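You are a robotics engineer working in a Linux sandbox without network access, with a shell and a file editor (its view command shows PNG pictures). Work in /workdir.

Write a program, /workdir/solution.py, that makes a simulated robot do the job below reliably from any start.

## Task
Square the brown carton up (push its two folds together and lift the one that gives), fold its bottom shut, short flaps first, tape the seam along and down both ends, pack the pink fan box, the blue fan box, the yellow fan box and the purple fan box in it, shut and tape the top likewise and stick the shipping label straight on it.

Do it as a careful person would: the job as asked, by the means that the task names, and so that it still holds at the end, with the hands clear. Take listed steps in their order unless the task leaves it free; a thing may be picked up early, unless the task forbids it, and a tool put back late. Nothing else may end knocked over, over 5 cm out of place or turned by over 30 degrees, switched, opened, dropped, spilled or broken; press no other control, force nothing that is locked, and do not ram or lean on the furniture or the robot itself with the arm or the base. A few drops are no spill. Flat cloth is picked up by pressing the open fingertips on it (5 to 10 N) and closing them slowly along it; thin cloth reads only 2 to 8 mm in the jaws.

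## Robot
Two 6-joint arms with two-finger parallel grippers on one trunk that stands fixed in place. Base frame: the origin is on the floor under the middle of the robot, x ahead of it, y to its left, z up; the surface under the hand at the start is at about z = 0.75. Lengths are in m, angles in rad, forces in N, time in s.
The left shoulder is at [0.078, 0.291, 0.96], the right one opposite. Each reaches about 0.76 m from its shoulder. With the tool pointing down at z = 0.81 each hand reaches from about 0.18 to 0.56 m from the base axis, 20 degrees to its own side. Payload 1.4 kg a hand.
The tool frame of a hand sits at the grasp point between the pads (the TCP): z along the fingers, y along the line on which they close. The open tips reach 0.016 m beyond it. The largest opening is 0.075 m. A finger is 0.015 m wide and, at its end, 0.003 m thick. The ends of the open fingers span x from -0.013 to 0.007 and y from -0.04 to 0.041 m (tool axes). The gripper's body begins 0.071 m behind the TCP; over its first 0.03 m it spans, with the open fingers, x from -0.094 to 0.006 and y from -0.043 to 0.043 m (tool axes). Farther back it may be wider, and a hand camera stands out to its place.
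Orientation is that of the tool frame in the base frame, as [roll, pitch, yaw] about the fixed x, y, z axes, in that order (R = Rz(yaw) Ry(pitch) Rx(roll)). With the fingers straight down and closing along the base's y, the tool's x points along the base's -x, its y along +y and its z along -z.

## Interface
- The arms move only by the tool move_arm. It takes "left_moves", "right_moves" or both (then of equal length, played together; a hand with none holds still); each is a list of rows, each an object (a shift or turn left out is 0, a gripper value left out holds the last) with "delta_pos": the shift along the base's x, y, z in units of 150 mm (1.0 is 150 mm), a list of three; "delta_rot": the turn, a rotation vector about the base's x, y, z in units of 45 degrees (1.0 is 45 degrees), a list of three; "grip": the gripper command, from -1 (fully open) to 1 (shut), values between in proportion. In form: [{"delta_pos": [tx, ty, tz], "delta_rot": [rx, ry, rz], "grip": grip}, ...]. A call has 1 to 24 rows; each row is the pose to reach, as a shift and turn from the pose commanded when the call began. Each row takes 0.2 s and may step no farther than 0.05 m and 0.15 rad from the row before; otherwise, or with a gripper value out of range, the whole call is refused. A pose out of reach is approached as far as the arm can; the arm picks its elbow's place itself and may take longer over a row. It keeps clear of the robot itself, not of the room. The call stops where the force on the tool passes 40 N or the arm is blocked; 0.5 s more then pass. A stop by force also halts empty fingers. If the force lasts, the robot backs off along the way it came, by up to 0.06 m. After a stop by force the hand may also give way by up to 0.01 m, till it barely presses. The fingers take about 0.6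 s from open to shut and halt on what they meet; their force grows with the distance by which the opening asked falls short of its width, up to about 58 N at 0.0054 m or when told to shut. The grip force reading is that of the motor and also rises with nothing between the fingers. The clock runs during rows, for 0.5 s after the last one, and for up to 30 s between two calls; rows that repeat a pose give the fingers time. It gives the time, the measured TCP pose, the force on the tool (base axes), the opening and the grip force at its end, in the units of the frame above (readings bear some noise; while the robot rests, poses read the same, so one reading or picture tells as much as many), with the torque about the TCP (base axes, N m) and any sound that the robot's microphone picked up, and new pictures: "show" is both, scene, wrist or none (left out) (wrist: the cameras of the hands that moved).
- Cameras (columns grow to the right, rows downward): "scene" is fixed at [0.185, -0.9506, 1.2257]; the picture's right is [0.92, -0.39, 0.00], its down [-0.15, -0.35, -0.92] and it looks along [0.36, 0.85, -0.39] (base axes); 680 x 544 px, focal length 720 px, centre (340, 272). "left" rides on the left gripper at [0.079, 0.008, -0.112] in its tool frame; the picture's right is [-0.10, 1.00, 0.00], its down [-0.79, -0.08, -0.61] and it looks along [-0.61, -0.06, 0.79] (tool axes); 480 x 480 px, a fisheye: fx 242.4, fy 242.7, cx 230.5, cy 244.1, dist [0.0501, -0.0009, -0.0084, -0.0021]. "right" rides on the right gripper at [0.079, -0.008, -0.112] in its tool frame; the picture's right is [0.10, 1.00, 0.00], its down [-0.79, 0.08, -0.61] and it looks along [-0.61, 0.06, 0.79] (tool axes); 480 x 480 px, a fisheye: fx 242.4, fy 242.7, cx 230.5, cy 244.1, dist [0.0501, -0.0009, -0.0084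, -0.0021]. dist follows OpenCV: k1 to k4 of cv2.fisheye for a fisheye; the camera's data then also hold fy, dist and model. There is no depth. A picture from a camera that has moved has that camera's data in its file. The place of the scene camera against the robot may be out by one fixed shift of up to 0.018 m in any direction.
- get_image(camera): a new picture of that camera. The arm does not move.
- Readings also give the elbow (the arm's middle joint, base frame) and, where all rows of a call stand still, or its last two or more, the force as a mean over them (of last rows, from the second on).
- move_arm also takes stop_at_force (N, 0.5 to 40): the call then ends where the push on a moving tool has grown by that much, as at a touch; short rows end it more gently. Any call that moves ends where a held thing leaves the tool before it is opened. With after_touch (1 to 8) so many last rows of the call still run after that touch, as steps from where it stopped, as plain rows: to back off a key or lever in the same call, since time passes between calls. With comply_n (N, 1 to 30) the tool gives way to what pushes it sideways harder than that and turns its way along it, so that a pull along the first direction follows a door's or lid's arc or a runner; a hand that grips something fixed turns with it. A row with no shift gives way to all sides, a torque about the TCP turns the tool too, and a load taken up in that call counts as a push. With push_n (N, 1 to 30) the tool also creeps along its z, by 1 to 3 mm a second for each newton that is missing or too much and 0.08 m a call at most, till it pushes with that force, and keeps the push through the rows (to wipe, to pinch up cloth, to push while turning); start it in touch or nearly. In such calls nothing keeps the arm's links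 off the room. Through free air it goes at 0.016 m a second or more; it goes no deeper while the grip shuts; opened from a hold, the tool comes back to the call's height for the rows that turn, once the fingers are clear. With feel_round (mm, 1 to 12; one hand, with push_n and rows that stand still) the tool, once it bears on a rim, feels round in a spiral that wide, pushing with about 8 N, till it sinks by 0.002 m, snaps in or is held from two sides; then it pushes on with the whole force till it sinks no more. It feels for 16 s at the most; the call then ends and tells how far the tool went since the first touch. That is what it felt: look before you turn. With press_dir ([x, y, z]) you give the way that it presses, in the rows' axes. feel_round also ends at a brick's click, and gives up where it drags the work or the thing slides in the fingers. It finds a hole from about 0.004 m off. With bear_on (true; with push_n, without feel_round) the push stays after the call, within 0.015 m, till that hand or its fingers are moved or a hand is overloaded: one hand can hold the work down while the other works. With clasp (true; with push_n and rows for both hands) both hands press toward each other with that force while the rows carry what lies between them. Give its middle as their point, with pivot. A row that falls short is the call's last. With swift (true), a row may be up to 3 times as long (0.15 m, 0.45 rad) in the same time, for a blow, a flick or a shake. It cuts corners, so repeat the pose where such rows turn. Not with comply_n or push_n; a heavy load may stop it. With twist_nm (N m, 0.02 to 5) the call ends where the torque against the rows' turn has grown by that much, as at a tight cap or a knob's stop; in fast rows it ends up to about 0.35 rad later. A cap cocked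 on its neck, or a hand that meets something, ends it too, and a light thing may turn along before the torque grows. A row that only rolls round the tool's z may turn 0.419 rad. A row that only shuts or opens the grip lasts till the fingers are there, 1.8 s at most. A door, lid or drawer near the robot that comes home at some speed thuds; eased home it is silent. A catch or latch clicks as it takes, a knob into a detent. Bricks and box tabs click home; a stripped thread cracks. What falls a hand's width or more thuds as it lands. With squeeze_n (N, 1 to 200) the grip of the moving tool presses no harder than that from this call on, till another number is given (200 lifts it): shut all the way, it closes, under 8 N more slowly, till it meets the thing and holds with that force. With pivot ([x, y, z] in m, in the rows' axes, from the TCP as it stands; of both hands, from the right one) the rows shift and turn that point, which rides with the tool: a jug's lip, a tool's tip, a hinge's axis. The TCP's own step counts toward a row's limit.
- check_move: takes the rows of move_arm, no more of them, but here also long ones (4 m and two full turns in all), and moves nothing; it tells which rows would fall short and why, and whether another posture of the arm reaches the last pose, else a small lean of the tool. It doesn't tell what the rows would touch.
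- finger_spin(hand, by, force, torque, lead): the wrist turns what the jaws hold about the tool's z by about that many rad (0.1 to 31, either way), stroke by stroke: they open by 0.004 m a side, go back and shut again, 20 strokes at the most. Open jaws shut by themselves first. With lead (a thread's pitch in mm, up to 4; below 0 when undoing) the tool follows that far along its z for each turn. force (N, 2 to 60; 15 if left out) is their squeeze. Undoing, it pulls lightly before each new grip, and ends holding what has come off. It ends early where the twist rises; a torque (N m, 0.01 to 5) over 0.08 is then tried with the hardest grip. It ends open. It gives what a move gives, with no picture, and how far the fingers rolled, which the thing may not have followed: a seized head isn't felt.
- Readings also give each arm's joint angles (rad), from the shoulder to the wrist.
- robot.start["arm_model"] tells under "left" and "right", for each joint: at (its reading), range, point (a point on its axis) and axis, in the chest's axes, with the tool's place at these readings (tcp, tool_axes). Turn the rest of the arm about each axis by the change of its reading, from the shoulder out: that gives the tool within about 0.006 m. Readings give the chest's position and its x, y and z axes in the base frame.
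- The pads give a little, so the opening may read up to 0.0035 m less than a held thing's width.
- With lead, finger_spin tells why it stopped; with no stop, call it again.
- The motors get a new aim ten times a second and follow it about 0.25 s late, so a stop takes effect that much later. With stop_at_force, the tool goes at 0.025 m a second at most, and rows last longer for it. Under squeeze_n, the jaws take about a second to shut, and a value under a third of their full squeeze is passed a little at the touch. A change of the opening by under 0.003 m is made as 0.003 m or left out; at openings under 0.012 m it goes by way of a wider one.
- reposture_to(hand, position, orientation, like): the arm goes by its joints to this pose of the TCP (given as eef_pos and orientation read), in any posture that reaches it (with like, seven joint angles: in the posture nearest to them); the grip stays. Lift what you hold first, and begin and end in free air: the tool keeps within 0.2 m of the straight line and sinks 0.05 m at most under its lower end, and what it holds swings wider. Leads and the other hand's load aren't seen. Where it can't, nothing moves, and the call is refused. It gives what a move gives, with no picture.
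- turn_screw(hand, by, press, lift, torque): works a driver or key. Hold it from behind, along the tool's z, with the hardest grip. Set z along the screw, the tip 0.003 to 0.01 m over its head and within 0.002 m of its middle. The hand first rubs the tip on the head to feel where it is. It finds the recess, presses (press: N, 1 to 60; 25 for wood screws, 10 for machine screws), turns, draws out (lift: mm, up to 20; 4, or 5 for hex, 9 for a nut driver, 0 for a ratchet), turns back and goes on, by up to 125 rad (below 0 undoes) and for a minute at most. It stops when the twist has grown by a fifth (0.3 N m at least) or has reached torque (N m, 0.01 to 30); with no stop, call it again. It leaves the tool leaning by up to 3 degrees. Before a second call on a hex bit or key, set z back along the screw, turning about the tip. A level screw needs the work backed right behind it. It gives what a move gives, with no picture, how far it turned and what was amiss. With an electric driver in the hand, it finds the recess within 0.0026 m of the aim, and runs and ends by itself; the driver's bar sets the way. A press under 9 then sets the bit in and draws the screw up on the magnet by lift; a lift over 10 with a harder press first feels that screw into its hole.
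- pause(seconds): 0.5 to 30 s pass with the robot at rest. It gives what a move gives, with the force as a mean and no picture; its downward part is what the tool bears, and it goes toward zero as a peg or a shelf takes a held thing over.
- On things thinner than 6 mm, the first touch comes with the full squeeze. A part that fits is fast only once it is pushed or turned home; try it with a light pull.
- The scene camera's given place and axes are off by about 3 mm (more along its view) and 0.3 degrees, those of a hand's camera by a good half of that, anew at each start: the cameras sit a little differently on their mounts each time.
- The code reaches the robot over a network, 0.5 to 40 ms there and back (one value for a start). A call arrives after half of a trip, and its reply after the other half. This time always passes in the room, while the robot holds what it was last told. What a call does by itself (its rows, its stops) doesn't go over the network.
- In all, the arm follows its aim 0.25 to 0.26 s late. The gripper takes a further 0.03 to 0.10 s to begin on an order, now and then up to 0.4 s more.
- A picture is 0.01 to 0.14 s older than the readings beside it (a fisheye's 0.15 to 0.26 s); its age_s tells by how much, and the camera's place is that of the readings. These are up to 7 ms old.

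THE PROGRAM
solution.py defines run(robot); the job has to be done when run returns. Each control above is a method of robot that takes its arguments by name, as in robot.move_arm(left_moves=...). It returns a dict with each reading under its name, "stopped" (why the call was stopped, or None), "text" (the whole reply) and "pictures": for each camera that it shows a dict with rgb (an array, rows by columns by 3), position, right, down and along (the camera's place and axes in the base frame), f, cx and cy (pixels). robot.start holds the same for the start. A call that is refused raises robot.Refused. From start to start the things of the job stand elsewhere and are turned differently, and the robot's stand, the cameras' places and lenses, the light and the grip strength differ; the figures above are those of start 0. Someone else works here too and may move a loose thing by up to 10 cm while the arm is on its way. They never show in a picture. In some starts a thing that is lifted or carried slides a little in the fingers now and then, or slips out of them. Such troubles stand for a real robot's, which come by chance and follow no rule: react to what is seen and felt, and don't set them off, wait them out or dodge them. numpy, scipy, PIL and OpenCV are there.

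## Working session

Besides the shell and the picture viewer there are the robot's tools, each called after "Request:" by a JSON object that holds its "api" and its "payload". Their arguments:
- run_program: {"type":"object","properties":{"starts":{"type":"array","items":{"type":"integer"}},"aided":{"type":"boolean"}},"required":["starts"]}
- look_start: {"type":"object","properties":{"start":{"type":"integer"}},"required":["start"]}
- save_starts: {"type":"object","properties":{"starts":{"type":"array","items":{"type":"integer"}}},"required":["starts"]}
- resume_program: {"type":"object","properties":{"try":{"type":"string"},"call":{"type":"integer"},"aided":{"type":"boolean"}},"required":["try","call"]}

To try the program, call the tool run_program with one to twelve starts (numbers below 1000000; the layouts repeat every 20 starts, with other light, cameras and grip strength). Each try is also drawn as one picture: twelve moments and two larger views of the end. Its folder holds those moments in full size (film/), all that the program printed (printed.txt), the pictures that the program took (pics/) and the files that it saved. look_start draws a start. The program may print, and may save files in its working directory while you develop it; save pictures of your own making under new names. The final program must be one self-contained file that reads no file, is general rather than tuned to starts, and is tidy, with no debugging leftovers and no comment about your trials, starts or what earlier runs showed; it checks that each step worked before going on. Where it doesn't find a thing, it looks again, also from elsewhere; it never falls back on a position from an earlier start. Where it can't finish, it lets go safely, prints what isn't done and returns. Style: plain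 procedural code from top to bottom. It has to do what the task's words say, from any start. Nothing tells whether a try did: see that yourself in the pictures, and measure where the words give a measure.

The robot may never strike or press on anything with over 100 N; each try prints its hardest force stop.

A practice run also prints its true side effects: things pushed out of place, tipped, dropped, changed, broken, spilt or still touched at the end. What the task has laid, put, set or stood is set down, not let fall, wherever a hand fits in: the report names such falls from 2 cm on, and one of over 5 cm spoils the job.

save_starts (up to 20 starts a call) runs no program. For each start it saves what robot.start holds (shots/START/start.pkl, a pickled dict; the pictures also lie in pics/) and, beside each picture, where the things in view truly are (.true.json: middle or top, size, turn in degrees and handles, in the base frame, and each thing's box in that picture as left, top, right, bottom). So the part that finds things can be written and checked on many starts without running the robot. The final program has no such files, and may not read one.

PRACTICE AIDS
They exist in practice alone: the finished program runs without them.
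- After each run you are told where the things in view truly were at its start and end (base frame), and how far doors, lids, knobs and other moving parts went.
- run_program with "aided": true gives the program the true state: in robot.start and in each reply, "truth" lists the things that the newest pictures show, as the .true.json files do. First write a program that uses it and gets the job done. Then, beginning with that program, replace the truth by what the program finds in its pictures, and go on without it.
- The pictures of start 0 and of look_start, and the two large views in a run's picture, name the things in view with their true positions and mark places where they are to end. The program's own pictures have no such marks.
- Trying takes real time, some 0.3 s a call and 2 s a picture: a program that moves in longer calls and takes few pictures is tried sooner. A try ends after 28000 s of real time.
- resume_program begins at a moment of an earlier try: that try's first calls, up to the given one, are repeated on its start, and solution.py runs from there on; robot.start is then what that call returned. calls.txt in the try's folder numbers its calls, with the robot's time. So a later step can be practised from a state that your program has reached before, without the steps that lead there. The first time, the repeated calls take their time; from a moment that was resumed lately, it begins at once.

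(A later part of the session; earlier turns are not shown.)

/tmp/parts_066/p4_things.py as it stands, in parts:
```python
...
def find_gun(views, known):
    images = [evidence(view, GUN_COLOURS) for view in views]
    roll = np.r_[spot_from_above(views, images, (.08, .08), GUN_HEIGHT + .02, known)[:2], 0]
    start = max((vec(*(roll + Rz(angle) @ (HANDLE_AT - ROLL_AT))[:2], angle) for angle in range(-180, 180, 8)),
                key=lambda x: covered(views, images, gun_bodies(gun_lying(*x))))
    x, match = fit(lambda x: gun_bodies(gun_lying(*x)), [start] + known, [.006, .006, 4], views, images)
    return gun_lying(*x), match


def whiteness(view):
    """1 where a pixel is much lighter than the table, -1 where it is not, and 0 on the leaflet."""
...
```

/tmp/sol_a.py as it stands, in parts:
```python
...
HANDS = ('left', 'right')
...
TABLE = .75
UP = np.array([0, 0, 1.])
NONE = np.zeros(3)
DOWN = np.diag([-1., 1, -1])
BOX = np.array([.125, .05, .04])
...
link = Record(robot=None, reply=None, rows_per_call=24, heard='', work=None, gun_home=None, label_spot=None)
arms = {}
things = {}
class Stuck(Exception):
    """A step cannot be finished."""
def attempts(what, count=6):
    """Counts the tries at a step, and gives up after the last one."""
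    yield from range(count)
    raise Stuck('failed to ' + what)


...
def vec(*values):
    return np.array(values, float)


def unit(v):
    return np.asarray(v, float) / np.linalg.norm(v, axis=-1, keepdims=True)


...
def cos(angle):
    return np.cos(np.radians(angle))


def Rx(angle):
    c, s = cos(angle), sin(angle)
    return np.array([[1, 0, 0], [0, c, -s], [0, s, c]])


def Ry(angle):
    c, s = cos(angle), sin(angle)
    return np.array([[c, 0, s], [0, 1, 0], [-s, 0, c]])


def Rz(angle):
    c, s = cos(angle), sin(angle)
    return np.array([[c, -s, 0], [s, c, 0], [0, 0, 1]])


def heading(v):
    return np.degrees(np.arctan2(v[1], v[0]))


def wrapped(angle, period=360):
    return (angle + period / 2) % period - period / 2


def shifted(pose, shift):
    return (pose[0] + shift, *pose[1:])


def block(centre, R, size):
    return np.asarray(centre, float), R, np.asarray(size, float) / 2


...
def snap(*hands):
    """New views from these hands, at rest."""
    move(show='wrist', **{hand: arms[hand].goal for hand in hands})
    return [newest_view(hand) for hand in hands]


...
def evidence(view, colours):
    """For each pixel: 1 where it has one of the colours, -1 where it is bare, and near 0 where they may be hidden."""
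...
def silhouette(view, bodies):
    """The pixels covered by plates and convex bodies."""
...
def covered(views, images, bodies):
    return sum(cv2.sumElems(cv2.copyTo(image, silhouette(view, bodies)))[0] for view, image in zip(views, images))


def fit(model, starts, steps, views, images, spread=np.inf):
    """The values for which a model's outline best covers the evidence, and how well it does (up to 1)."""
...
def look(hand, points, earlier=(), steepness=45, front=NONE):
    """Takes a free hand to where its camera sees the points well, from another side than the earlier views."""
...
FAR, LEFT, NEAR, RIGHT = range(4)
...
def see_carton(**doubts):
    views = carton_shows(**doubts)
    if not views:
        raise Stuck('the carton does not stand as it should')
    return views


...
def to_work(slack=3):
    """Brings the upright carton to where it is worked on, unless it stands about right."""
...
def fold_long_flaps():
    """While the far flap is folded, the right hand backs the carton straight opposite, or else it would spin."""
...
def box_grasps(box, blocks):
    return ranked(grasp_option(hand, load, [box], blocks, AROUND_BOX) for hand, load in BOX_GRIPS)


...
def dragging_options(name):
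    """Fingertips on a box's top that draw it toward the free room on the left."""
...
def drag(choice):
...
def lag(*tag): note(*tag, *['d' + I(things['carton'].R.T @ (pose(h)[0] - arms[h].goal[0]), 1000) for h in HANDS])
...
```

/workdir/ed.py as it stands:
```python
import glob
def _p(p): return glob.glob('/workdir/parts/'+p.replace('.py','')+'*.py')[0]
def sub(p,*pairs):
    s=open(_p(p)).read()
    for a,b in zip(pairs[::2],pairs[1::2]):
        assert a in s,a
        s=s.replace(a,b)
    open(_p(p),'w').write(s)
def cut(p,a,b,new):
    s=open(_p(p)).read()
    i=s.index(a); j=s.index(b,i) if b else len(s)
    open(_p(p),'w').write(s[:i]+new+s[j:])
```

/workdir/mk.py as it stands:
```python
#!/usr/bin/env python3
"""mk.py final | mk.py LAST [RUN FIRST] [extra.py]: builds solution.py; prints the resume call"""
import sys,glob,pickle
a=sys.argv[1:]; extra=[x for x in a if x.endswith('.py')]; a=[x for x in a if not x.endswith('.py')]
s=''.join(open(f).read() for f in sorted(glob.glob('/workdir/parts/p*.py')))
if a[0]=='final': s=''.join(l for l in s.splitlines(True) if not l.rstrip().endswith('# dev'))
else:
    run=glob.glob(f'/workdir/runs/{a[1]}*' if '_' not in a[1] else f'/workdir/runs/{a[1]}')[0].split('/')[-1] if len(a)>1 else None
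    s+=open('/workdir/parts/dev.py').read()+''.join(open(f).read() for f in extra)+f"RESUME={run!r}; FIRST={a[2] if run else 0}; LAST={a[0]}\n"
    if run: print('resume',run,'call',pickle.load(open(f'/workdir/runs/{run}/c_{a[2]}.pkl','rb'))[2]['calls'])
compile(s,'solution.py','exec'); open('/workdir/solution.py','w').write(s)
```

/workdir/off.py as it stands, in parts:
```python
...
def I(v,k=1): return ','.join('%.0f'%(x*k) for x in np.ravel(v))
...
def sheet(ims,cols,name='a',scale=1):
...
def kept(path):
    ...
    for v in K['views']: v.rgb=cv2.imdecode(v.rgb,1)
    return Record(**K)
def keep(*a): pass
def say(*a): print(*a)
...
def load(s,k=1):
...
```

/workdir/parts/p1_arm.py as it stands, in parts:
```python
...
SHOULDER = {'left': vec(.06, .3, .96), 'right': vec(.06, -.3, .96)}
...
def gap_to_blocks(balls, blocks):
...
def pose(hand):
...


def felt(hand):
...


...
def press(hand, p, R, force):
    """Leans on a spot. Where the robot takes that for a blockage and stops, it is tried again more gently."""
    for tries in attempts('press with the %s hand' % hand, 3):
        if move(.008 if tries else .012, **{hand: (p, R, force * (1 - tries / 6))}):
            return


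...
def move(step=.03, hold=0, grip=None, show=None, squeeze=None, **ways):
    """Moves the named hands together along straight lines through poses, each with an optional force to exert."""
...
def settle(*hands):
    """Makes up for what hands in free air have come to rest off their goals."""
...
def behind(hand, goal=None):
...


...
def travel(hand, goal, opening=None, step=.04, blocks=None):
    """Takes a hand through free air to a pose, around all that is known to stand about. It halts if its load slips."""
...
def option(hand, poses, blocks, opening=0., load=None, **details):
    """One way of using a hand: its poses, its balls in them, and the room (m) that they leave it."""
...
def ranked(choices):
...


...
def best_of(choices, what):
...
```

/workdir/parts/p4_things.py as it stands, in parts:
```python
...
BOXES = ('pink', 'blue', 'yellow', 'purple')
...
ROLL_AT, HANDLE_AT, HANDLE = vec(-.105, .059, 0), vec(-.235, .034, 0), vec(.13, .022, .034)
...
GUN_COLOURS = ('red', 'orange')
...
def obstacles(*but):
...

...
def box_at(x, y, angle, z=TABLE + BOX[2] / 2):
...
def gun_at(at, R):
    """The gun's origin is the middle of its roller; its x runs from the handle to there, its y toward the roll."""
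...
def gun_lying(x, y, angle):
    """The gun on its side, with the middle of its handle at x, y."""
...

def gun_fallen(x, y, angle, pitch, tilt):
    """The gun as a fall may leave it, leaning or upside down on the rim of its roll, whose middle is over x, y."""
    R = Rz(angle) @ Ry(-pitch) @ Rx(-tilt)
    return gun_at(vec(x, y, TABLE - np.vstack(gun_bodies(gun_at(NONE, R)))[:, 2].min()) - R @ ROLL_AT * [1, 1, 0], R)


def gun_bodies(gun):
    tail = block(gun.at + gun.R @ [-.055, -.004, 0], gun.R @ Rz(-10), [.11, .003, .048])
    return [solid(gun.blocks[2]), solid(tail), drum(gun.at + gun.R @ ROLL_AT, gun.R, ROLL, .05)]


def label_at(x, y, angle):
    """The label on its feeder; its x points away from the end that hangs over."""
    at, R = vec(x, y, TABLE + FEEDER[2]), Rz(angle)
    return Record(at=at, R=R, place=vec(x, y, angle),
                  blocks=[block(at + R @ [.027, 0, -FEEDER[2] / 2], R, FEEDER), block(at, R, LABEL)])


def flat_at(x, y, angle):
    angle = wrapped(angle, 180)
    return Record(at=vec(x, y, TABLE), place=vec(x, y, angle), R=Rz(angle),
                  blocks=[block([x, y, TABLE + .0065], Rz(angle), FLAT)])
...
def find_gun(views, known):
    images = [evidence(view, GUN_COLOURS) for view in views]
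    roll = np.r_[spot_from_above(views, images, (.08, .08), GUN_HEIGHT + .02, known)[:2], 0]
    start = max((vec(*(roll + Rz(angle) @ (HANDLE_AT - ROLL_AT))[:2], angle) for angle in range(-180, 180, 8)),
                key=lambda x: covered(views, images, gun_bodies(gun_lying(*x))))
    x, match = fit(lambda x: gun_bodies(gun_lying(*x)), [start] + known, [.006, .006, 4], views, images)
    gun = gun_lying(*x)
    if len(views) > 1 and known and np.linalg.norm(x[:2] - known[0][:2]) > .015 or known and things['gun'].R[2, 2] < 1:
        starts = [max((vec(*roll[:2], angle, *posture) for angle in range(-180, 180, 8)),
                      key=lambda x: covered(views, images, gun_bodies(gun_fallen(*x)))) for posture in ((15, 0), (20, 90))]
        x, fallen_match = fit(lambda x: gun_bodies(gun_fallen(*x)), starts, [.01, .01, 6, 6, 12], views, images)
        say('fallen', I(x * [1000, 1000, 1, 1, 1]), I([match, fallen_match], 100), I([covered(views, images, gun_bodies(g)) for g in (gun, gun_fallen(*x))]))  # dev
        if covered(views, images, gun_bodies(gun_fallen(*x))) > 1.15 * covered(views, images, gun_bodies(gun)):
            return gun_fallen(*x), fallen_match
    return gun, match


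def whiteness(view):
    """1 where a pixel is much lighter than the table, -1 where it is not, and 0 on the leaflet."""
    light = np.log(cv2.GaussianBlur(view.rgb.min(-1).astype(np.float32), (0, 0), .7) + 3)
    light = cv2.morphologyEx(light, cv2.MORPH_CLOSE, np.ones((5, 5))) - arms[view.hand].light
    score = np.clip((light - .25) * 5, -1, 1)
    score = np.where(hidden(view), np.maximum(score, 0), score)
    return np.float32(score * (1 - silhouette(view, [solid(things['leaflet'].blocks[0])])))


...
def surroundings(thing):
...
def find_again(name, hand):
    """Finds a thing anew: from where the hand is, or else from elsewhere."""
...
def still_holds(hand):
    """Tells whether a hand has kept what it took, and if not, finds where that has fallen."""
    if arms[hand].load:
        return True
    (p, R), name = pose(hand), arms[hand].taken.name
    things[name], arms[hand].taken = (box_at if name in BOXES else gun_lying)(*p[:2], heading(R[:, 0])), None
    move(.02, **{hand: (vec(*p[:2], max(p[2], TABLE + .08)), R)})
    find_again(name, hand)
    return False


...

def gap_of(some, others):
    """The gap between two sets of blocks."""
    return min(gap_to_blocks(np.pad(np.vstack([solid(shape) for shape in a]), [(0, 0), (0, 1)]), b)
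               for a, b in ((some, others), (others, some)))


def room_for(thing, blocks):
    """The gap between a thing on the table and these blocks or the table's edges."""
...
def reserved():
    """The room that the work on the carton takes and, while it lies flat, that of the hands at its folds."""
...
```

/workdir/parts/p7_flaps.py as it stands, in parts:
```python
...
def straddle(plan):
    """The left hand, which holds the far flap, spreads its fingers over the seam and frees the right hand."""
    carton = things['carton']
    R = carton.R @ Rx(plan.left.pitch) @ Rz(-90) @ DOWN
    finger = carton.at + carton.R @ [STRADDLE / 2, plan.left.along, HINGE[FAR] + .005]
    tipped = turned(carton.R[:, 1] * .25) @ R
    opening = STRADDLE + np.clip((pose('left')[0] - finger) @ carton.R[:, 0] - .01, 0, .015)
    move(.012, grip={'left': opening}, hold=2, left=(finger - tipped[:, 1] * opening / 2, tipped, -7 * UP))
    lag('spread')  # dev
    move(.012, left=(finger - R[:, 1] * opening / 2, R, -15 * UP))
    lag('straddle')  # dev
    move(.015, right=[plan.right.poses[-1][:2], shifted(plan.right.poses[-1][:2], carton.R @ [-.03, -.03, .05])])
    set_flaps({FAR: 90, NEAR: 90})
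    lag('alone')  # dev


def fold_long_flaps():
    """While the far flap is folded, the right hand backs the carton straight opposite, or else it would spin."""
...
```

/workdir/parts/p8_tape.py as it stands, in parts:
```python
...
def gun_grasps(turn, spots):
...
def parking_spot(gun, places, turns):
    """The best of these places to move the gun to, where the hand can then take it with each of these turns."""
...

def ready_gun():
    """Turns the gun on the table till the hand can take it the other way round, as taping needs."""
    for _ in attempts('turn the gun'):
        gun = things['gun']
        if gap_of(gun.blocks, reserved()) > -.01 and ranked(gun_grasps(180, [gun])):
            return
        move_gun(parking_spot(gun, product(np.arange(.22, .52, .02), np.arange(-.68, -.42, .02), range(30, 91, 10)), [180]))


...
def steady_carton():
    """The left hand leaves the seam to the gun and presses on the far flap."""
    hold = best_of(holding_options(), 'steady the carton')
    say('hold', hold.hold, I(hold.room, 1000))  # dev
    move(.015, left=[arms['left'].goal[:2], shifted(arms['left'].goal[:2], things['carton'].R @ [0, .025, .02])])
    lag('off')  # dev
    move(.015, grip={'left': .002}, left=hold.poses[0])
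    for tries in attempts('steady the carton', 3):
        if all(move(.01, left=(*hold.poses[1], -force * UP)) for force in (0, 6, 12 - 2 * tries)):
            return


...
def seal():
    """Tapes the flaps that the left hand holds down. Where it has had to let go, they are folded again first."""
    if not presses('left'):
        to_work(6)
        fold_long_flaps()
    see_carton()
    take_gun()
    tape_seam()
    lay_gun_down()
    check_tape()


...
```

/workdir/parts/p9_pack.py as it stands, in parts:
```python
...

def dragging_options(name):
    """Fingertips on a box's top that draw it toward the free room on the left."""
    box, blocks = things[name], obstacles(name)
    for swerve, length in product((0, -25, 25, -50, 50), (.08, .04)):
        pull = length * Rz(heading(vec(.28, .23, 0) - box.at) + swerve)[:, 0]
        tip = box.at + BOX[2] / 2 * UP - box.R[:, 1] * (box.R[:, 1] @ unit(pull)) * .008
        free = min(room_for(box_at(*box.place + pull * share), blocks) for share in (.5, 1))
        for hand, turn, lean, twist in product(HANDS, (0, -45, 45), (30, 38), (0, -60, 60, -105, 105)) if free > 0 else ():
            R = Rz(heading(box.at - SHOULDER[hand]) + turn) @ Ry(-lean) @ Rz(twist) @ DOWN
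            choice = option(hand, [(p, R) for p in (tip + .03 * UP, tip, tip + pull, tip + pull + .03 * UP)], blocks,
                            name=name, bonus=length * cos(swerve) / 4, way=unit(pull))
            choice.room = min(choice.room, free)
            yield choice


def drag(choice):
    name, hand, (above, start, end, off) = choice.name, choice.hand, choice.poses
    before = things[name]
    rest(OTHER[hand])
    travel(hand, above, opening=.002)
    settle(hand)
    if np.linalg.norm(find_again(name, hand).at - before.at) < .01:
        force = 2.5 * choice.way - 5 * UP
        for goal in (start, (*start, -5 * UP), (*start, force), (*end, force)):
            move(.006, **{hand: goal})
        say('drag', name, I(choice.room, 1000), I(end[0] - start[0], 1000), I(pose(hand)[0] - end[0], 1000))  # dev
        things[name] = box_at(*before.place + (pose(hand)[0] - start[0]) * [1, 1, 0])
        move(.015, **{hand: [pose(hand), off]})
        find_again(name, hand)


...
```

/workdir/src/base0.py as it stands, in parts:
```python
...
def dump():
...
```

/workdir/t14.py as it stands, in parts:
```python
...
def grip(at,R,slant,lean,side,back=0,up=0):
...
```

View /workdir/pics/a.png

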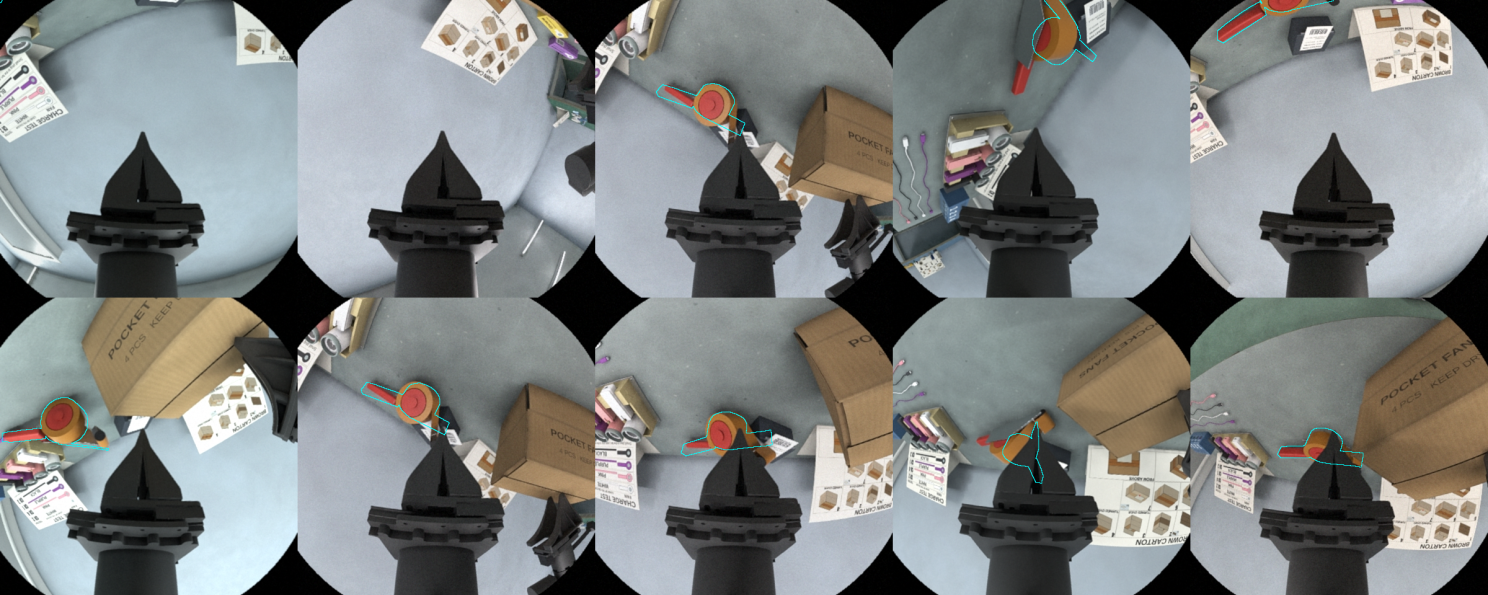

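```bash
cd /workdir; rm -f pics/a.png; python3 - <<'E'
from ed import *
import re
s=open('parts/p4_things.py').read()
a=s.index('def gun_fallen'); b=s.index('def gun_bodies'); s=s[:a]+s[b:]
a=s.index('    gun = gun_lying(*x)\n    if len(views) > 1'); b=s.index('def whiteness'); s=s[:a]+'    return gun_lying(*x), match\n\n\n'+s[b:]
open('parts/p4_things.py','w').write(s)
sub('p8','''def ready_gun():''','''def gun_fallen(x, y, angle, pitch, tilt):
    """The gun as a fall may leave it, leaning or on edge, with the middle of its roll over x, y."""
    R = Rz(angle) @ Ry(-pitch) @ Rx(tilt)
    return gun_at(vec(x, y, TABLE - np.vstack(gun_bodies(gun_at(NONE, R)))[:, 2].min()) - R @ ROLL_AT * [1, 1, 0], R)


def find_fallen_gun(views):
    """The gun in any posture. It counts as lying flat unless another posture fits clearly better."""
    def rate(gun):
        return covered(views, images, gun_bodies(gun))

    images = [np.maximum(evidence(view, GUN_COLOURS), -.5) for view in views]
    flat = find_gun(views, [things['gun'].place])[0]
    starts = [max((vec(*flat.blocks[0][0][:2], angle, *posture) for angle in range(-180, 180, 8)), key=lambda x: rate(gun_fallen(*x)))
              for posture in ((20, -90), (12, -45), (0, 0), (5, 45), (7, 90))]
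    fallen = gun_fallen(*fit(lambda x: gun_bodies(gun_fallen(*x)), starts, [.01, .01, 8, 6, 12], views, images)[0])
    keep('fallen', views); say('fallen', I(flat.place * [1000, 1000, 1]), I(fallen.place * [1000, 1000, 1]), I(np.degrees(np.arcsin(fallen.R[2]))), I([rate(flat), rate(fallen)]))  # dev
    return fallen if rate(fallen) > 1.12 * rate(flat) else flat


def ready_gun():''')
E
cat > e7.py <<'E'
from off import *
ims=[]
for f in ['066_start110/k0419','072_start169/k0235','074_start200/k0643','074_start200/k0668','075_start225/k0206','072_start169/k0231','072_start169/k0233','074_start200/k0662','074_start200/k0664','074_start200/k0666']:
    K=kept(f'runs/{f}_gun.pkl'); t0=time.time()
    g=find_fallen_gun(K.views); print(f,len(K.views),I(g.blocks[2][0],1000),'%.1fs'%(time.time()-t0))
    if len(ims)<10:
      for v in K.views[-2:]:
        im=v.rgb.copy(); s=silhouette(v,gun_bodies(g)); im[cv2.morphologyEx(s,cv2.MORPH_GRADIENT,np.ones((2,2)))>0]=(0,255,255); ims.append(im)
sheet(ims[0::2]+ims[1::2],5,scale=.62)
n=0
for f in sorted(glob.glob('runs/07*/k*_gun.pkl')):
    if any(s in f for s in ('start169','start200')): continue
    K=kept(f)
    if len(K.views)>1 and n<25: n+=1; print(f[5:-8],len(K.views),end=' '); find_fallen_gun(K.views)
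E
python3 e7.py
```

```text
fallen 485,-602,45 487,-589,67 19,-62,19 3663,4313
066_start110/k0419 2 487,-589,787 0.8s
fallen 745,-554,116 721,-536,123 16,-42,44 6936,7786
072_start169/k0235 4 721,-536,787 1.0s
fallen 777,-449,-180 523,-393,-44 -11,-9,75 4205,5364
074_start200/k0643 2 523,-393,816 0.7s
fallen 603,-585,92 611,-588,109 8,81,4 17901,26987
074_start200/k0668 5 611,-588,771 1.1s
fallen 660,-566,99 661,-569,97 1,11,79 4210,4400
075_start225/k0206 2 660,-566,779 0.7s
fallen 736,-545,114 731,-541,122 7,11,77 1734,1880
072_start169/k0231 2 736,-545,779 0.7s
fallen 744,-554,114 713,-545,123 18,-59,25 4197,4811
072_start169/k0233 3 713,-545,790 0.8s
fallen 707,-502,158 610,-585,110 10,79,5 3917,7405
074_start200/k0662 2 610,-585,773 0.7s
fallen 596,-597,84 611,-586,110 9,79,6 11035,16840
074_start200/k0664 3 611,-586,773 0.8s
fallen 604,-590,87 611,-589,108 7,81,5 18187,25755
074_start200/k0666 4 611,-589,771 0.9s
072_start161/k0102 2 fallen 269,-511,12 271,-512,11 2,-3,87 12930,13050
072_start161/k0137 2 fallen 269,-510,10 268,-509,9 2,-4,86 12249,12344
072_start161/k0876 2 fallen 265,-510,11 264,-510,11 3,-9,81 9475,9629
072_start161/k0901 2 fallen 264,-511,12 264,-511,10 1,-7,83 9467,9648
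072_start161/k0926 2 fallen 266,-512,12 263,-511,12 1,-8,82 9542,9681
072_start163/k0298 2 fallen 220,-566,33 220,-563,33 2,5,84 9371,9506
072_start163/k0764 2 fallen 222,-570,36 223,-574,36 -1,0,89 4932,5011
072_start163/k0857 2 fallen 225,-571,35 226,-573,36 3,-1,87 8884,9020
072_start163/k0952 2 fallen 224,-575,39 227,-576,39 3,3,86 8697,8780
072_start171/k0308 2 fallen 219,-505,32 216,-502,29 -3,-5,84 6486,6585
072_start171/k0844 2 fallen 224,-508,31 222,-504,28 -1,-13,76 7102,7271
072_start171/k0944 2 fallen 227,-511,32 225,-512,33 10,-24,64 7167,7233
072_start176/k0466 2 fallen 221,-606,32 220,-605,32 2,-7,83 4845,4914
073_start183/k0676 2 fallen 210,-583,33 205,-578,29 7,-15,73 21392,21655
073_start185/k0452 2 fallen 264,-696,32 265,-685,33 8,-35,54 4168,4293
073_start185/k0760 2 fallen 544,-725,52 549,-727,54 3,4,85 10344,10467
073_start185/k0792 2 fallen 543,-725,52 543,-728,52 -0,0,90 5000,5088
073_start185/k0811 2 fallen 542,-726,52 544,-726,51 2,-0,88 5034,5081
073_start185/k0830 2 fallen 545,-727,53 545,-728,52 1,0,89 4964,5045
073_start188/k0228 2 fallen 248,-559,36 249,-559,36 3,-5,84 22122,22254
073_start191/k0098 2 fallen 351,-478,7 351,-478,7 -2,-8,81 7930,8103
073_start191/k0119 2 fallen 352,-478,8 355,-478,7 4,-7,81 6847,7021
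073_start198/k0098 2 fallen 460,-541,31 461,-543,32 4,-8,82 19085,19268
073_start198/k0613 2 fallen 465,-545,33 468,-549,36 2,7,82 8098,8161
073_start198/k0763 2 fallen 471,-549,33 461,-539,28 -6,-9,79 5627,5659
```

View /workdir/pics/a.png

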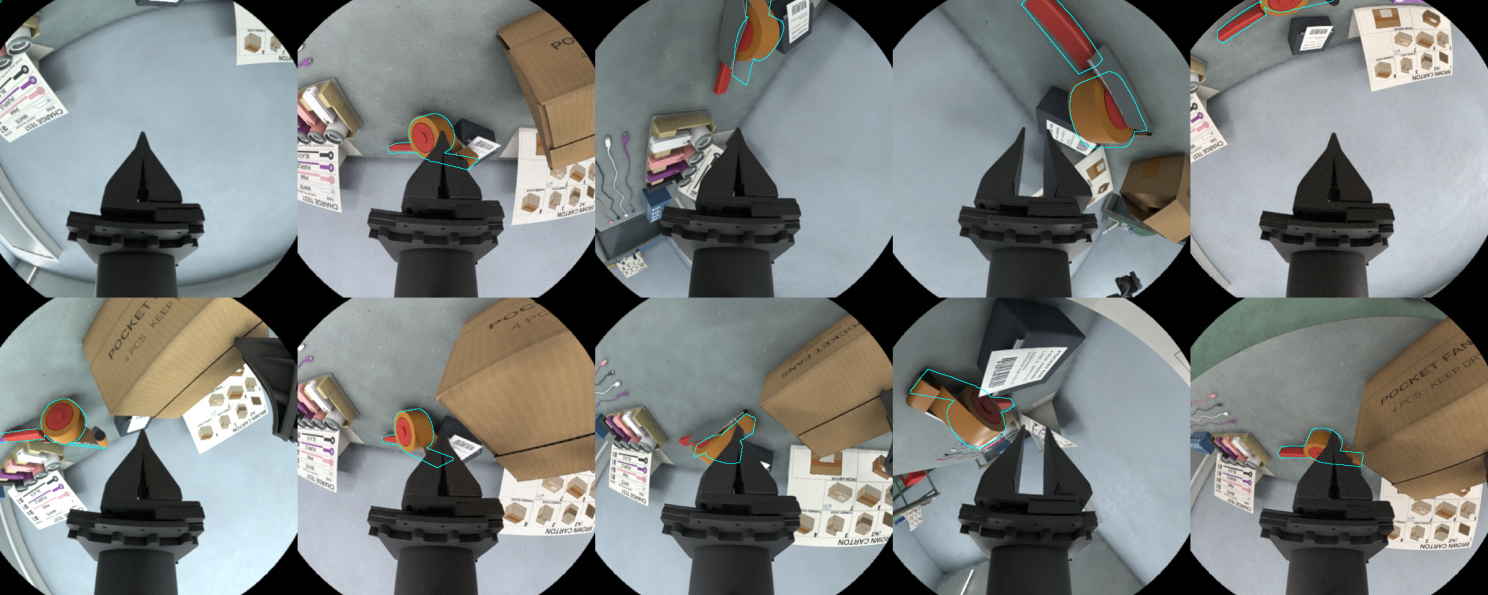

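```bash
cd /workdir; python3 - <<'E'
from ed import *
sub('p8','1.12 * rate(flat)','1.08 * rate(flat)',
'''def ready_gun():
    """Turns the gun on the table till the hand can take it the other way round, as taping needs."""
    for _ in attempts('turn the gun'):
        gun = things['gun']
        if gap_of(gun.blocks, reserved()) > -.01 and ranked(gun_grasps(180, [gun])):
            return
''','''def nudging_options(gun):
    """Strokes that swing the gun's handle toward the robot or, once it points there, tip the gun onto its side."""
    hub, level = gun.blocks[0][0], Rz(gun.place[2])
    swing = np.clip(wrapped(heading(hub - SHOULDER['right']) + 15 - gun.place[2]), -45, 45)
    lines = []
    if abs(swing) < 35 and gun.R[2, 2] < .7:
        face = unit(gun.R[:, 2] * [1, 1, 0])
        lines = [(hub + .04 * UP + gap * face, hub + .04 * UP - .03 * face) for gap in (.045, .06)]
    elif abs(swing) > 10:
        for along, gap in product((.02, -.01, -.04), (.032, .045, .06)):
            start = gun.blocks[2][0] + along * gun.R[:, 0] + np.sign(swing) * gap * level[:, 1]
            lines.append((start, hub + Rz(swing + 15 * np.sign(swing)) @ (start - hub)))
    for start, end in lines:
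        for choice in ranked(strokes('right', start, end, range(10, 56, 9), obstacles('gun'))):
            choice.room = min(choice.room, gap_to_blocks(choice.balls[:2], gun.blocks).min(), .012)
            choice.bonus = np.linalg.norm(start - hub) / 10 - choice.poses[0][1][2, 2] / 50
            yield choice


def recover_gun():
    """Looks how the gun has come to rest after a fall, and nudges it till it lies on its side within reach."""
    for _ in attempts('get hold of the gun'):
        views = []
        for steepness in (70, 55, 55):
            views += look('right', surroundings(things['gun']), views, steepness)
            gun = things['gun'] = find_fallen_gun(views or snap('right'))
        if gun.R[2, 2] > .9 and ranked(gun_grasps(0, [gun]) + gun_grasps(180, [gun])):
            return find_again('gun', 'right')
        above, start, end, off = best_of(nudging_options(gun), 'reach the gun').poses
        travel('right', above, opening=.002)
        settle('right')
        move(.006, right=[start, end])
        say('nudge', I(start[0], 1000), I(end[0], 1000), I(start[1][:, 2], 100), I(pose('right')[0] - end[0], 1000), I(felt('right')))  # dev
        move(.015, right=[shifted(end, .01 * unit(start[0] - end[0])), shifted(off, .03 * UP)])
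        things['gun'].blocks = [block(gun.blocks[0][0], np.eye(3), [.2, .2, .18])]


def gun_within_reach():
    gun = things['gun']
    return gun if gun.R[2, 2] > .99 and len(gun.blocks) > 1 and ranked(gun_grasps(0, [gun]) + gun_grasps(180, [gun])) else recover_gun()


def ready_gun():
    """Turns the gun on the table till the hand can take it the other way round, as taping needs."""
    for _ in attempts('turn the gun'):
        gun = gun_within_reach()
        if gap_of(gun.blocks, reserved()) > -.01 and ranked(gun_grasps(180, [gun])):
            return
''')
sub('p4','''def gap_of(some, others):''','''def strokes(hand, start, end, leans, blocks, **details):
    """Ways to bring the shut fingertips down, sweep them along a level line and lift them off."""
    for turn, lean, twist in product((0, -45, 45), leans, (0, -60, 60, -105, 105)):
        R = Rz(heading(start - SHOULDER[hand]) + turn) @ Ry(-lean) @ Rz(twist) @ DOWN
        yield option(hand, [(p, R) for p in (start + .04 * UP, start, end, end + .04 * UP)], blocks, **details)


def gap_of(some, others):''')
cut('p9','def dragging_options','def drag(','''def dragging_options(name):
    """Fingertips on a box's top that draw it to where it can be gripped, or else toward the free room on the left."""
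    box, blocks = things[name], obstacles(name)
    for swerve, length in product((0, -25, 25, -50, 50, -90, 90, -135, 135, 180), (.08, .04)):
        pull = length * Rz(heading(vec(.28, .23, 0) - box.at) + swerve)[:, 0]
        tip = box.at + BOX[2] / 2 * UP - box.R[:, 1] * (box.R[:, 1] @ unit(pull)) * .008
        free = min(room_for(box_at(*box.place + pull * share), blocks) for share in (.5, 1))
        if free > 0 and (abs(swerve) < 90 or any(grasp.room > .008 for grasp in box_grasps(box_at(*box.place + pull), blocks))):
            for hand in HANDS:
                for choice in strokes(hand, tip, tip + pull, (15, 30, 38), blocks, name=name, way=unit(pull)):
                    choice.room, choice.bonus = min(choice.room, free), length * cos(swerve) / 4
                    yield choice


''')
E
cat > e7.py <<'E'
from off import *
load('075_start220',10); t0=time.time()
for c in ranked(dragging_options('pink'))[:4]: print(c.hand,I(c.way,100),I(c.poses[2][0]-c.poses[1][0],1000),I(c.poses[0][1][:,2],100),I(c.room,1000))
print(time.time()-t0)
for f in ['066_start110/k0419','072_start169/k0235','074_start200/k0668','075_start225/k0206']:
    K=kept(f'runs/{f}_gun.pkl'); link.work=vec(.4,-.16,38); g=things['gun']=find_fallen_gun(K.views)
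    for i in range(5):
        if g.R[2,2]>.9 and ranked(gun_grasps(0,[g])): print('  graspable',I(g.place*[1000,1000,1])); 
        if g.R[2,2]>.9 and ranked(gun_grasps(0,[g])):
            try: print('  park',I(parking_spot(g, product(np.arange(.22, .52, .02), np.arange(-.68, -.42, .02), range(30, 91, 10)), [180]).place*[1000,1000,1]))
            except Stuck as e: print(e)
            break
        t0=time.time(); o=ranked(nudging_options(g))
        if not o: print('  none'); break
        c=o[0]; hub=g.blocks[0][0]; print('  ',len(o),I(c.poses[1][0],1000),I(c.poses[2][0],1000),I(c.poses[0][1][:,2],100),I(c.room,1000),'%.1fs'%(time.time()-t0))
        if c.poses[1][0][2]>.82: h=g.place[2]; p=hub+.075*unit(c.poses[2][0]-c.poses[1][0]); g=gun_lying(*(p+Rz(h)@(HANDLE_AT-ROLL_AT))[:2],h)
        else: s=wrapped(heading(c.poses[2][0]-hub)-heading(c.poses[1][0]-hub)); s-=15*np.sign(s); g=gun_at(hub+Rz(s)@(g.at-hub),Rz(s)@g.R)
        things['gun']=g
E
python3 e7.py
```

```text
right 60,-80,0 24,-32,0 11,23,-97 30
right 60,-80,0 24,-32,0 -9,24,-97 30
right 60,-80,0 24,-32,0 21,45,-87 29
right 60,-80,0 24,-32,0 -17,47,-87 28
0.5475924015045166
fallen 485,-602,45 487,-589,67 19,-62,19 3663,4313
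   20 550,-595,794 427,-547,794 15,-58,-80 8 0.5s
   112 501,-413,848 544,-491,848 17,-4,-98 12 0.2s
  none
fallen 745,-554,116 721,-536,123 16,-42,44 6936,7786
  none
fallen 603,-585,92 611,-588,109 8,81,4 17901,26987
   5 671,-578,770 526,-613,770 55,-25,-80 4 0.2s
   113 552,-646,766 408,-544,766 27,-19,-95 12 0.5s
   71 587,-527,853 558,-442,853 30,-13,-95 12 0.1s
  graspable 430,-466,19
  park 220,-660,30
fallen 660,-566,99 661,-569,97 1,11,79 4210,4400
   9 710,-598,779 526,-602,779 65,-30,-69 1 0.1s
  graspable 558,-560,54
  park 260,-680,30
```

```bash
cd /workdir; python3 - <<'E'
from ed import *
cut('p8','def nudging_options','def ready_gun','''def nudges(gun, lines):
    for start, end in lines:
        for choice in ranked(strokes('right', start, end, range(10, 65, 9), obstacles('gun'))):
            choice.room = min(choice.room, gap_to_blocks(choice.balls[:2], gun.blocks).min(), .012)
            choice.bonus = np.linalg.norm(start - gun.blocks[0][0]) / 20 - choice.poses[0][1][2, 2] / 50
            yield choice


def nudging_options(gun):
    """Strokes that swing the gun's handle round toward the robot or, after that, tip the gun onto its side."""
    hub, swings = gun.blocks[0][0], []
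    swing = np.clip(wrapped(heading(hub - SHOULDER['right']) + 15 - gun.place[2]), -45, 45)
    for along, gap in product((.035, .01, -.015, -.04), (.032, .045, .06)) if abs(swing) > 15 else ():
        start = gun.blocks[2][0] + along * gun.R[:, 0] + np.sign(swing) * gap * Rz(gun.place[2])[:, 1]
        swings.append((start, hub + Rz(swing + 15 * np.sign(swing)) @ (start - hub)))
    top, face = hub + .04 * UP, Rz(heading(gun.R[:, 2]))[:, 0]
    tips = [(top + gap * face, top - .03 * face) for gap in (.045, .06) if gun.R[2, 2] < .7]
    return ranked(nudges(gun, swings)) or ranked(nudges(gun, tips))


def can_be_gripped(gun):
    return gun.R[2, 2] > .9 and ranked(gun_grasps(0, [gun]) + gun_grasps(180, [gun]))


def recover_gun():
    """Looks how the gun has come to rest after a fall, and nudges it till it lies on its side within reach."""
    for _ in attempts('get hold of the gun', 7):
        views = []
        for steepness in (70, 55, 55):
            views += look('right', surroundings(things['gun']), views, steepness)
            things['gun'] = find_fallen_gun(views or snap('right'))
        if can_be_gripped(things['gun']):
            return
        above, start, end, off = best_of(nudging_options(things['gun']), 'reach the gun').poses
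        travel('right', above, opening=.002)
        settle('right')
        move(.006, right=[start, end])
        say('nudge', I(start[0], 1000), I(end[0], 1000), I(start[1][:, 2], 100), I(pose('right')[0] - end[0], 1000), I(felt('right')))  # dev
        move(.015, right=[shifted(end, .01 * unit(start[0] - end[0])), off])


''')
sub('p8','''        gun = gun_within_reach()
''','''        if not can_be_gripped(things['gun']):
            recover_gun()
        gun = things['gun']
''','''    for tries in attempts('steady the carton', 3):
        if all(move(.01, left=(*hold.poses[1], -force * UP)) for force in (0, 6, 12 - 2 * tries)):
            return
''','''    for force in (0, 6, 12):
        press('left', *hold.poses[1], -force * UP)
''','''        to_work(6)
        fold_long_flaps()
''','''        to_work(6)
        see_carton(flaps=(FAR, NEAR))
        fold_long_flaps()
''')
sub('p4','''    (p, R), name = pose(hand), arms[hand].taken.name
    things[name], arms[hand].taken = (box_at if name in BOXES else gun_lying)(*p[:2], heading(R[:, 0])), None
    move(.02, **{hand: (vec(*p[:2], max(p[2], TABLE + .08)), R)})
    find_again(name, hand)
''','''    (p, R), name, grasp = pose(hand), arms[hand].taken.name, arms[hand].taken.grip.grasp
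    things[name], arms[hand].taken = (box_at if name in BOXES else gun_lying)(*p[:2], heading(R @ grasp[1][0])), None
    move(.02, **{hand: (vec(*p[:2], max(p[2], TABLE + .08)), R)})
    if name in BOXES:
        find_again(name, hand)
    else:
        recover_gun()
''')
sub('p7','''    move(.012, left=(finger - R[:, 1] * opening / 2, R, -15 * UP))
''','''    press('left', finger - R[:, 1] * opening / 2, R, -15 * UP)
''','''    lag('alone')  # dev
''','''    lag('alone')  # dev
    if behind('left') > .035:
        raise Stuck('the fingers have not come to rest on both long flaps')
''')
sub('p1','move(.008 if tries else .012, **{hand: (p, R, force * (1 - tries / 6))})','move(.01, **{hand: (p, R, force * (1 - tries / 6))})')
E
python3 e7.py; grep -h " alone " runs/07[2-5]*/dev.txt | awk '{print $3}' | tr -d d | python3 -c "
import sys,numpy as np
a=np.array([[float(x) for x in l.split(',')] for l in sys.stdin]); print(np.sort(np.linalg.norm(a,axis=1)).round()[-15:])"; grep -n "def fold_long_flaps" -B3 parts/p7*; head -c 600 runs/075_start225/calls.txt; sed -n '198,203p' runs/075_start225/calls.txt | cut -c1-150
```

```text
right 60,-80,0 24,-32,0 11,23,-97 30
right 60,-80,0 24,-32,0 -9,24,-97 30
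right 60,-80,0 24,-32,0 21,45,-87 29
right 60,-80,0 24,-32,0 -17,47,-87 28
0.5439302921295166
fallen 485,-602,45 487,-589,67 19,-62,19 3663,4313
   35 546,-603,791 418,-548,791 14,-59,-80 12 0.8s
   348 394,-578,774 353,-460,774 2,-17,-98 12 1.0s
   114 527,-405,848 531,-495,848 17,-4,-98 12 0.2s
  graspable 401,-555,-4
  park 380,-520,30
fallen 745,-554,116 721,-536,123 16,-42,44 6936,7786
   79 595,-484,845 654,-415,845 44,-15,-88 12 0.3s
  none
fallen 603,-585,92 611,-588,109 8,81,4 17901,26987
   6 673,-583,769 523,-617,769 55,-25,-80 4 0.4s
   144 552,-646,766 408,-544,766 27,-19,-95 12 0.8s
   606 432,-583,766 392,-477,766 14,-11,-98 12 1.1s
   106 564,-530,853 570,-440,853 31,11,-95 12 0.2s
  graspable 442,-413,-4
  park 220,-660,30
fallen 660,-566,99 661,-569,97 1,11,79 4210,4400
   13 714,-522,779 594,-567,779 68,-23,-69 9 0.3s
  graspable 558,-560,54
  park 260,-680,30
[16. 16. 16. 16. 16. 16. 16. 17. 17. 17. 17. 60. 61. 65. 72.]
116-        raise Stuck('the fingers have not come to rest on both long flaps')
117-
118-
119:def fold_long_flaps():
1 2.6 s move_arm
2 4.8 s move_arm
3 8.0 s move_arm
4 8.7 s move_arm
5 10.5 s move_arm
6 11.2 s move_arm
7 16.6 s move_arm
8 17.4 s move_arm
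9 23.2 s move_arm
10 26.7 s move_arm
11 27.4 s move_arm
12 32.8 s move_arm
13 34.8 s move_arm
14 35.5 s move_arm
15 38.1 s move_arm
16 38.9 s move_arm
17 44.3 s move_arm
18 45.4 s move_arm
19 46.2 s move_arm
20 49.4 s move_arm
21 50.1 s move_arm
22 55.9 s move_arm
23 58.7 s move_arm
24 59.4 s move_arm
25 64.0 s move_arm
26 67.0 s move_arm
27 67.7 s move_arm
28 73.2 s move_arm
29 73.9 s move_arm
30 75.9 s move_arm
31 76.6 s move_arm
32 78.8 s move_arm
33 79198 397.5 s move_arm
199 403.1 s move_arm
200 405.1 s move_arm
201 406.6 s pause
202 411.4 s move_arm
203 412.2 s move_arm
```

```bash
cd /workdir; python3 - <<'E'
from ed import *
sub('p8','''    tips = [(top + gap * face, top - .03 * face) for gap in (.045, .06) if gun.R[2, 2] < .7]
''','''    room = gap_of(gun_fallen(*(hub - .075 * face)[:2], gun.place[2], 0, 0).blocks, obstacles('gun'))
    tips = [(top + gap * face, top - .03 * face) for gap in (.045, .06) if gun.R[2, 2] < .7 and room > -.01]
''')
E
cat > mid.py <<'E'
"""mid.py RUN KFILE STEP: makes c_<100+STEP>.pkl from a kept state"""
from off import *
run,kf,k=sys.argv[1:]; k=int(k)
a,t,D,x=pickle.load(open(f'runs/{run}/c_{k}.pkl','rb')); K=pickle.load(open(f'runs/{run}/{kf}','rb'))
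import shutil,os
if not os.path.exists(f'runs/{run}/orig_c_{k}.pkl'): shutil.copy(f'runs/{run}/c_{k}.pkl',f'runs/{run}/orig_c_{k}.pkl')
D['calls']=K['call']; pickle.dump((K['arms'],K['things'],D,x),open(f'runs/{run}/c_{k}.pkl','wb'))
E
cat > x_gun.py <<'E'
_seal = seal; _first = [1]
def seal():
    if _first: _first.pop(); recover_gun()
    _seal()
STEPS = tuple((w, seal if s is _seal else s) for w, s in STEPS)
E
python3 mid.py 075_start225 k0204_gun.pkl 7; python3 mid.py 074_start200 k0641_gun.pkl 12; ls runs/066_start110/c_*; ./mk.py 7 075_start225 7 x_gun.py
```

```text
runs/066_start110/c_0.pkl
runs/066_start110/c_1.pkl
runs/066_start110/c_2.pkl
runs/066_start110/c_3.pkl
runs/066_start110/c_4.pkl
runs/066_start110/c_5.pkl
runs/066_start110/c_6.pkl
runs/066_start110/c_7.pkl
resume 075_start225 call 204
```

Request:
{"api": "resume_program", "payload": {"try": "075_start225", "call": 204, "aided": true}}

```text
start 225: the program ran to its end; ended at 927 s after 249 calls; force stops 0; side effects: none; picture: runs/076_start225/film.png
truly, at the start (base frame, m): brown carton middle [0.377, -0.138, 0.752], turned -82.0 degrees; pink fan box middle [0.515, 0.05, 0.77], turned 14.0 degrees; brown carton inside top [0.333, -0.144, 0.838], turned -82.0 degrees; blue fan box middle [0.485, 0.15, 0.77], turned -15.0 degrees; yellow fan box middle [0.674, 0.089, 0.77], turned -117.0 degrees; purple fan box middle [0.676, -0.098, 0.77], turned 100.0 degrees; shipping label middle [0.782, -0.406, 0.825], turned -110.0 degrees; brown carton back bottom flap middle [0.306, -0.319, 0.762], turned to 0.0 degrees (shut 90.0, open 0.0); brown carton front bottom flap middle [0.284, -0.15, 0.752], turned to 0.0 degrees (shut 90.0, open 0.0); brown carton back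 wall middle [0.399, -0.306, 0.762], turned to 178.0 degrees (shut 90.0, open 0.0); brown carton left bottom flap middle [0.283, -0.115, 0.759], turned to 0.0 degrees (shut 90.0, open 0.0); brown carton right bottom flap middle [0.315, -0.353, 0.755], turned to -0.0 degrees (shut 90.0, open 0.0); brown carton left wall middle [0.372, -0.103, 0.759], turned to 2.0 degrees (shut 90.0, open 0.0); brown carton right wall middle [0.404, -0.341, 0.755], turned to 2.0 degrees (shut 90.0, open 0.0); brown carton back top flap middle [0.492, -0.294, 0.762], turned to 0.0 degrees (shut 90.0, open 0.0); brown carton front top flap middle [0.47, -0.125, 0.752], turned to 0.0 degrees (shut 90.0, open 0.0)
truly, at the end (base frame, m): brown carton middle [0.328, -0.201, 0.886], turned -49.0 degrees; pink fan box middle [0.514, 0.058, 0.77], turned 7.0 degrees; brown carton inside top [0.394, -0.144, 0.931], turned -49.0 degrees; blue fan box middle [0.485, 0.15, 0.77], turned -15.0 degrees; yellow fan box middle [0.674, 0.089, 0.77], turned -117.0 degrees; purple fan box middle [0.676, -0.098, 0.77], turned 100.0 degrees; shipping label middle [0.782, -0.406, 0.825], turned -110.0 degrees; brown carton left bottom flap middle [0.344, -0.088, 0.933], turned to 90.0 degrees (shut 90.0, open 0.0); brown carton left wall middle [0.317, -0.054, 0.886], turned to 87.7 degrees (shut 90.0, open 0.0); brown carton back bottom flap middle [0.432, -0.121, 0.937], turned to 90.3 degrees (shut 90.0, open 0.0); brown carton front bottom flap middle [0.361, -0.173, 0.937], turned to 90.1 degrees (shut 90.0, open 0.0); brown carton right bottom flap middle [0.449, -0.206, 0.925], turned to 101.1 degrees (shut 90.0, open 0.0); brown carton back wall middle [0.464, -0.093, 0.886], turned to 92.3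 degrees (shut 90.0, open 0.0); brown carton right wall middle [0.476, -0.239, 0.886], turned to 87.7 degrees (shut 90.0, open 0.0); brown carton left top flap middle [0.317, -0.054, 0.797], turned to 0.7 degrees (shut 90.0, open 0.0); brown carton back top flap middle [0.465, -0.092, 0.793], turned to -0.5 degrees (shut 90.0, open 0.0)
truly, parts that move: brown carton back bottom flap turns from 90 (shut) to 0 (open) degrees: 0 at the start, 0 to 90.5 on the way, 90.3 at the end; brown carton front bottom flap turns from 90 (shut) to 0 (open) degrees: 0 at the start, 0 to 90.4 on the way, 90.1 at the end; brown carton back wall turns from 90 (shut) to 0 (open) degrees: 178 at the start, 45 to 178 on the way, 92.3 at the end; brown carton left bottom flap turns from 90 (shut) to 0 (open) degrees: 0 at the start, 0 to 144.7 on the way, 90 at the end; brown carton right bottom flap turns from 90 (shut) to 0 (open) degrees: -0 at the start, -0 to 166.4 on the way, 101.1 at the end; brown carton left wall turns from 90 (shut) to 0 (open) degrees: 2 at the start, 2 to 135 on the way, 87.7 at the end; brown carton right wall turns from 90 (shut) to 0 (open) degrees: 2 at the start, 2 to 135 on the way, 87.7 at the end; brown carton back top flap turns from 90 (shut) to 0 (open) degrees: 0 at the start, -1.4 to 1.8 on the way, -0.5 at the end
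Trouble: failed to find the gun
```

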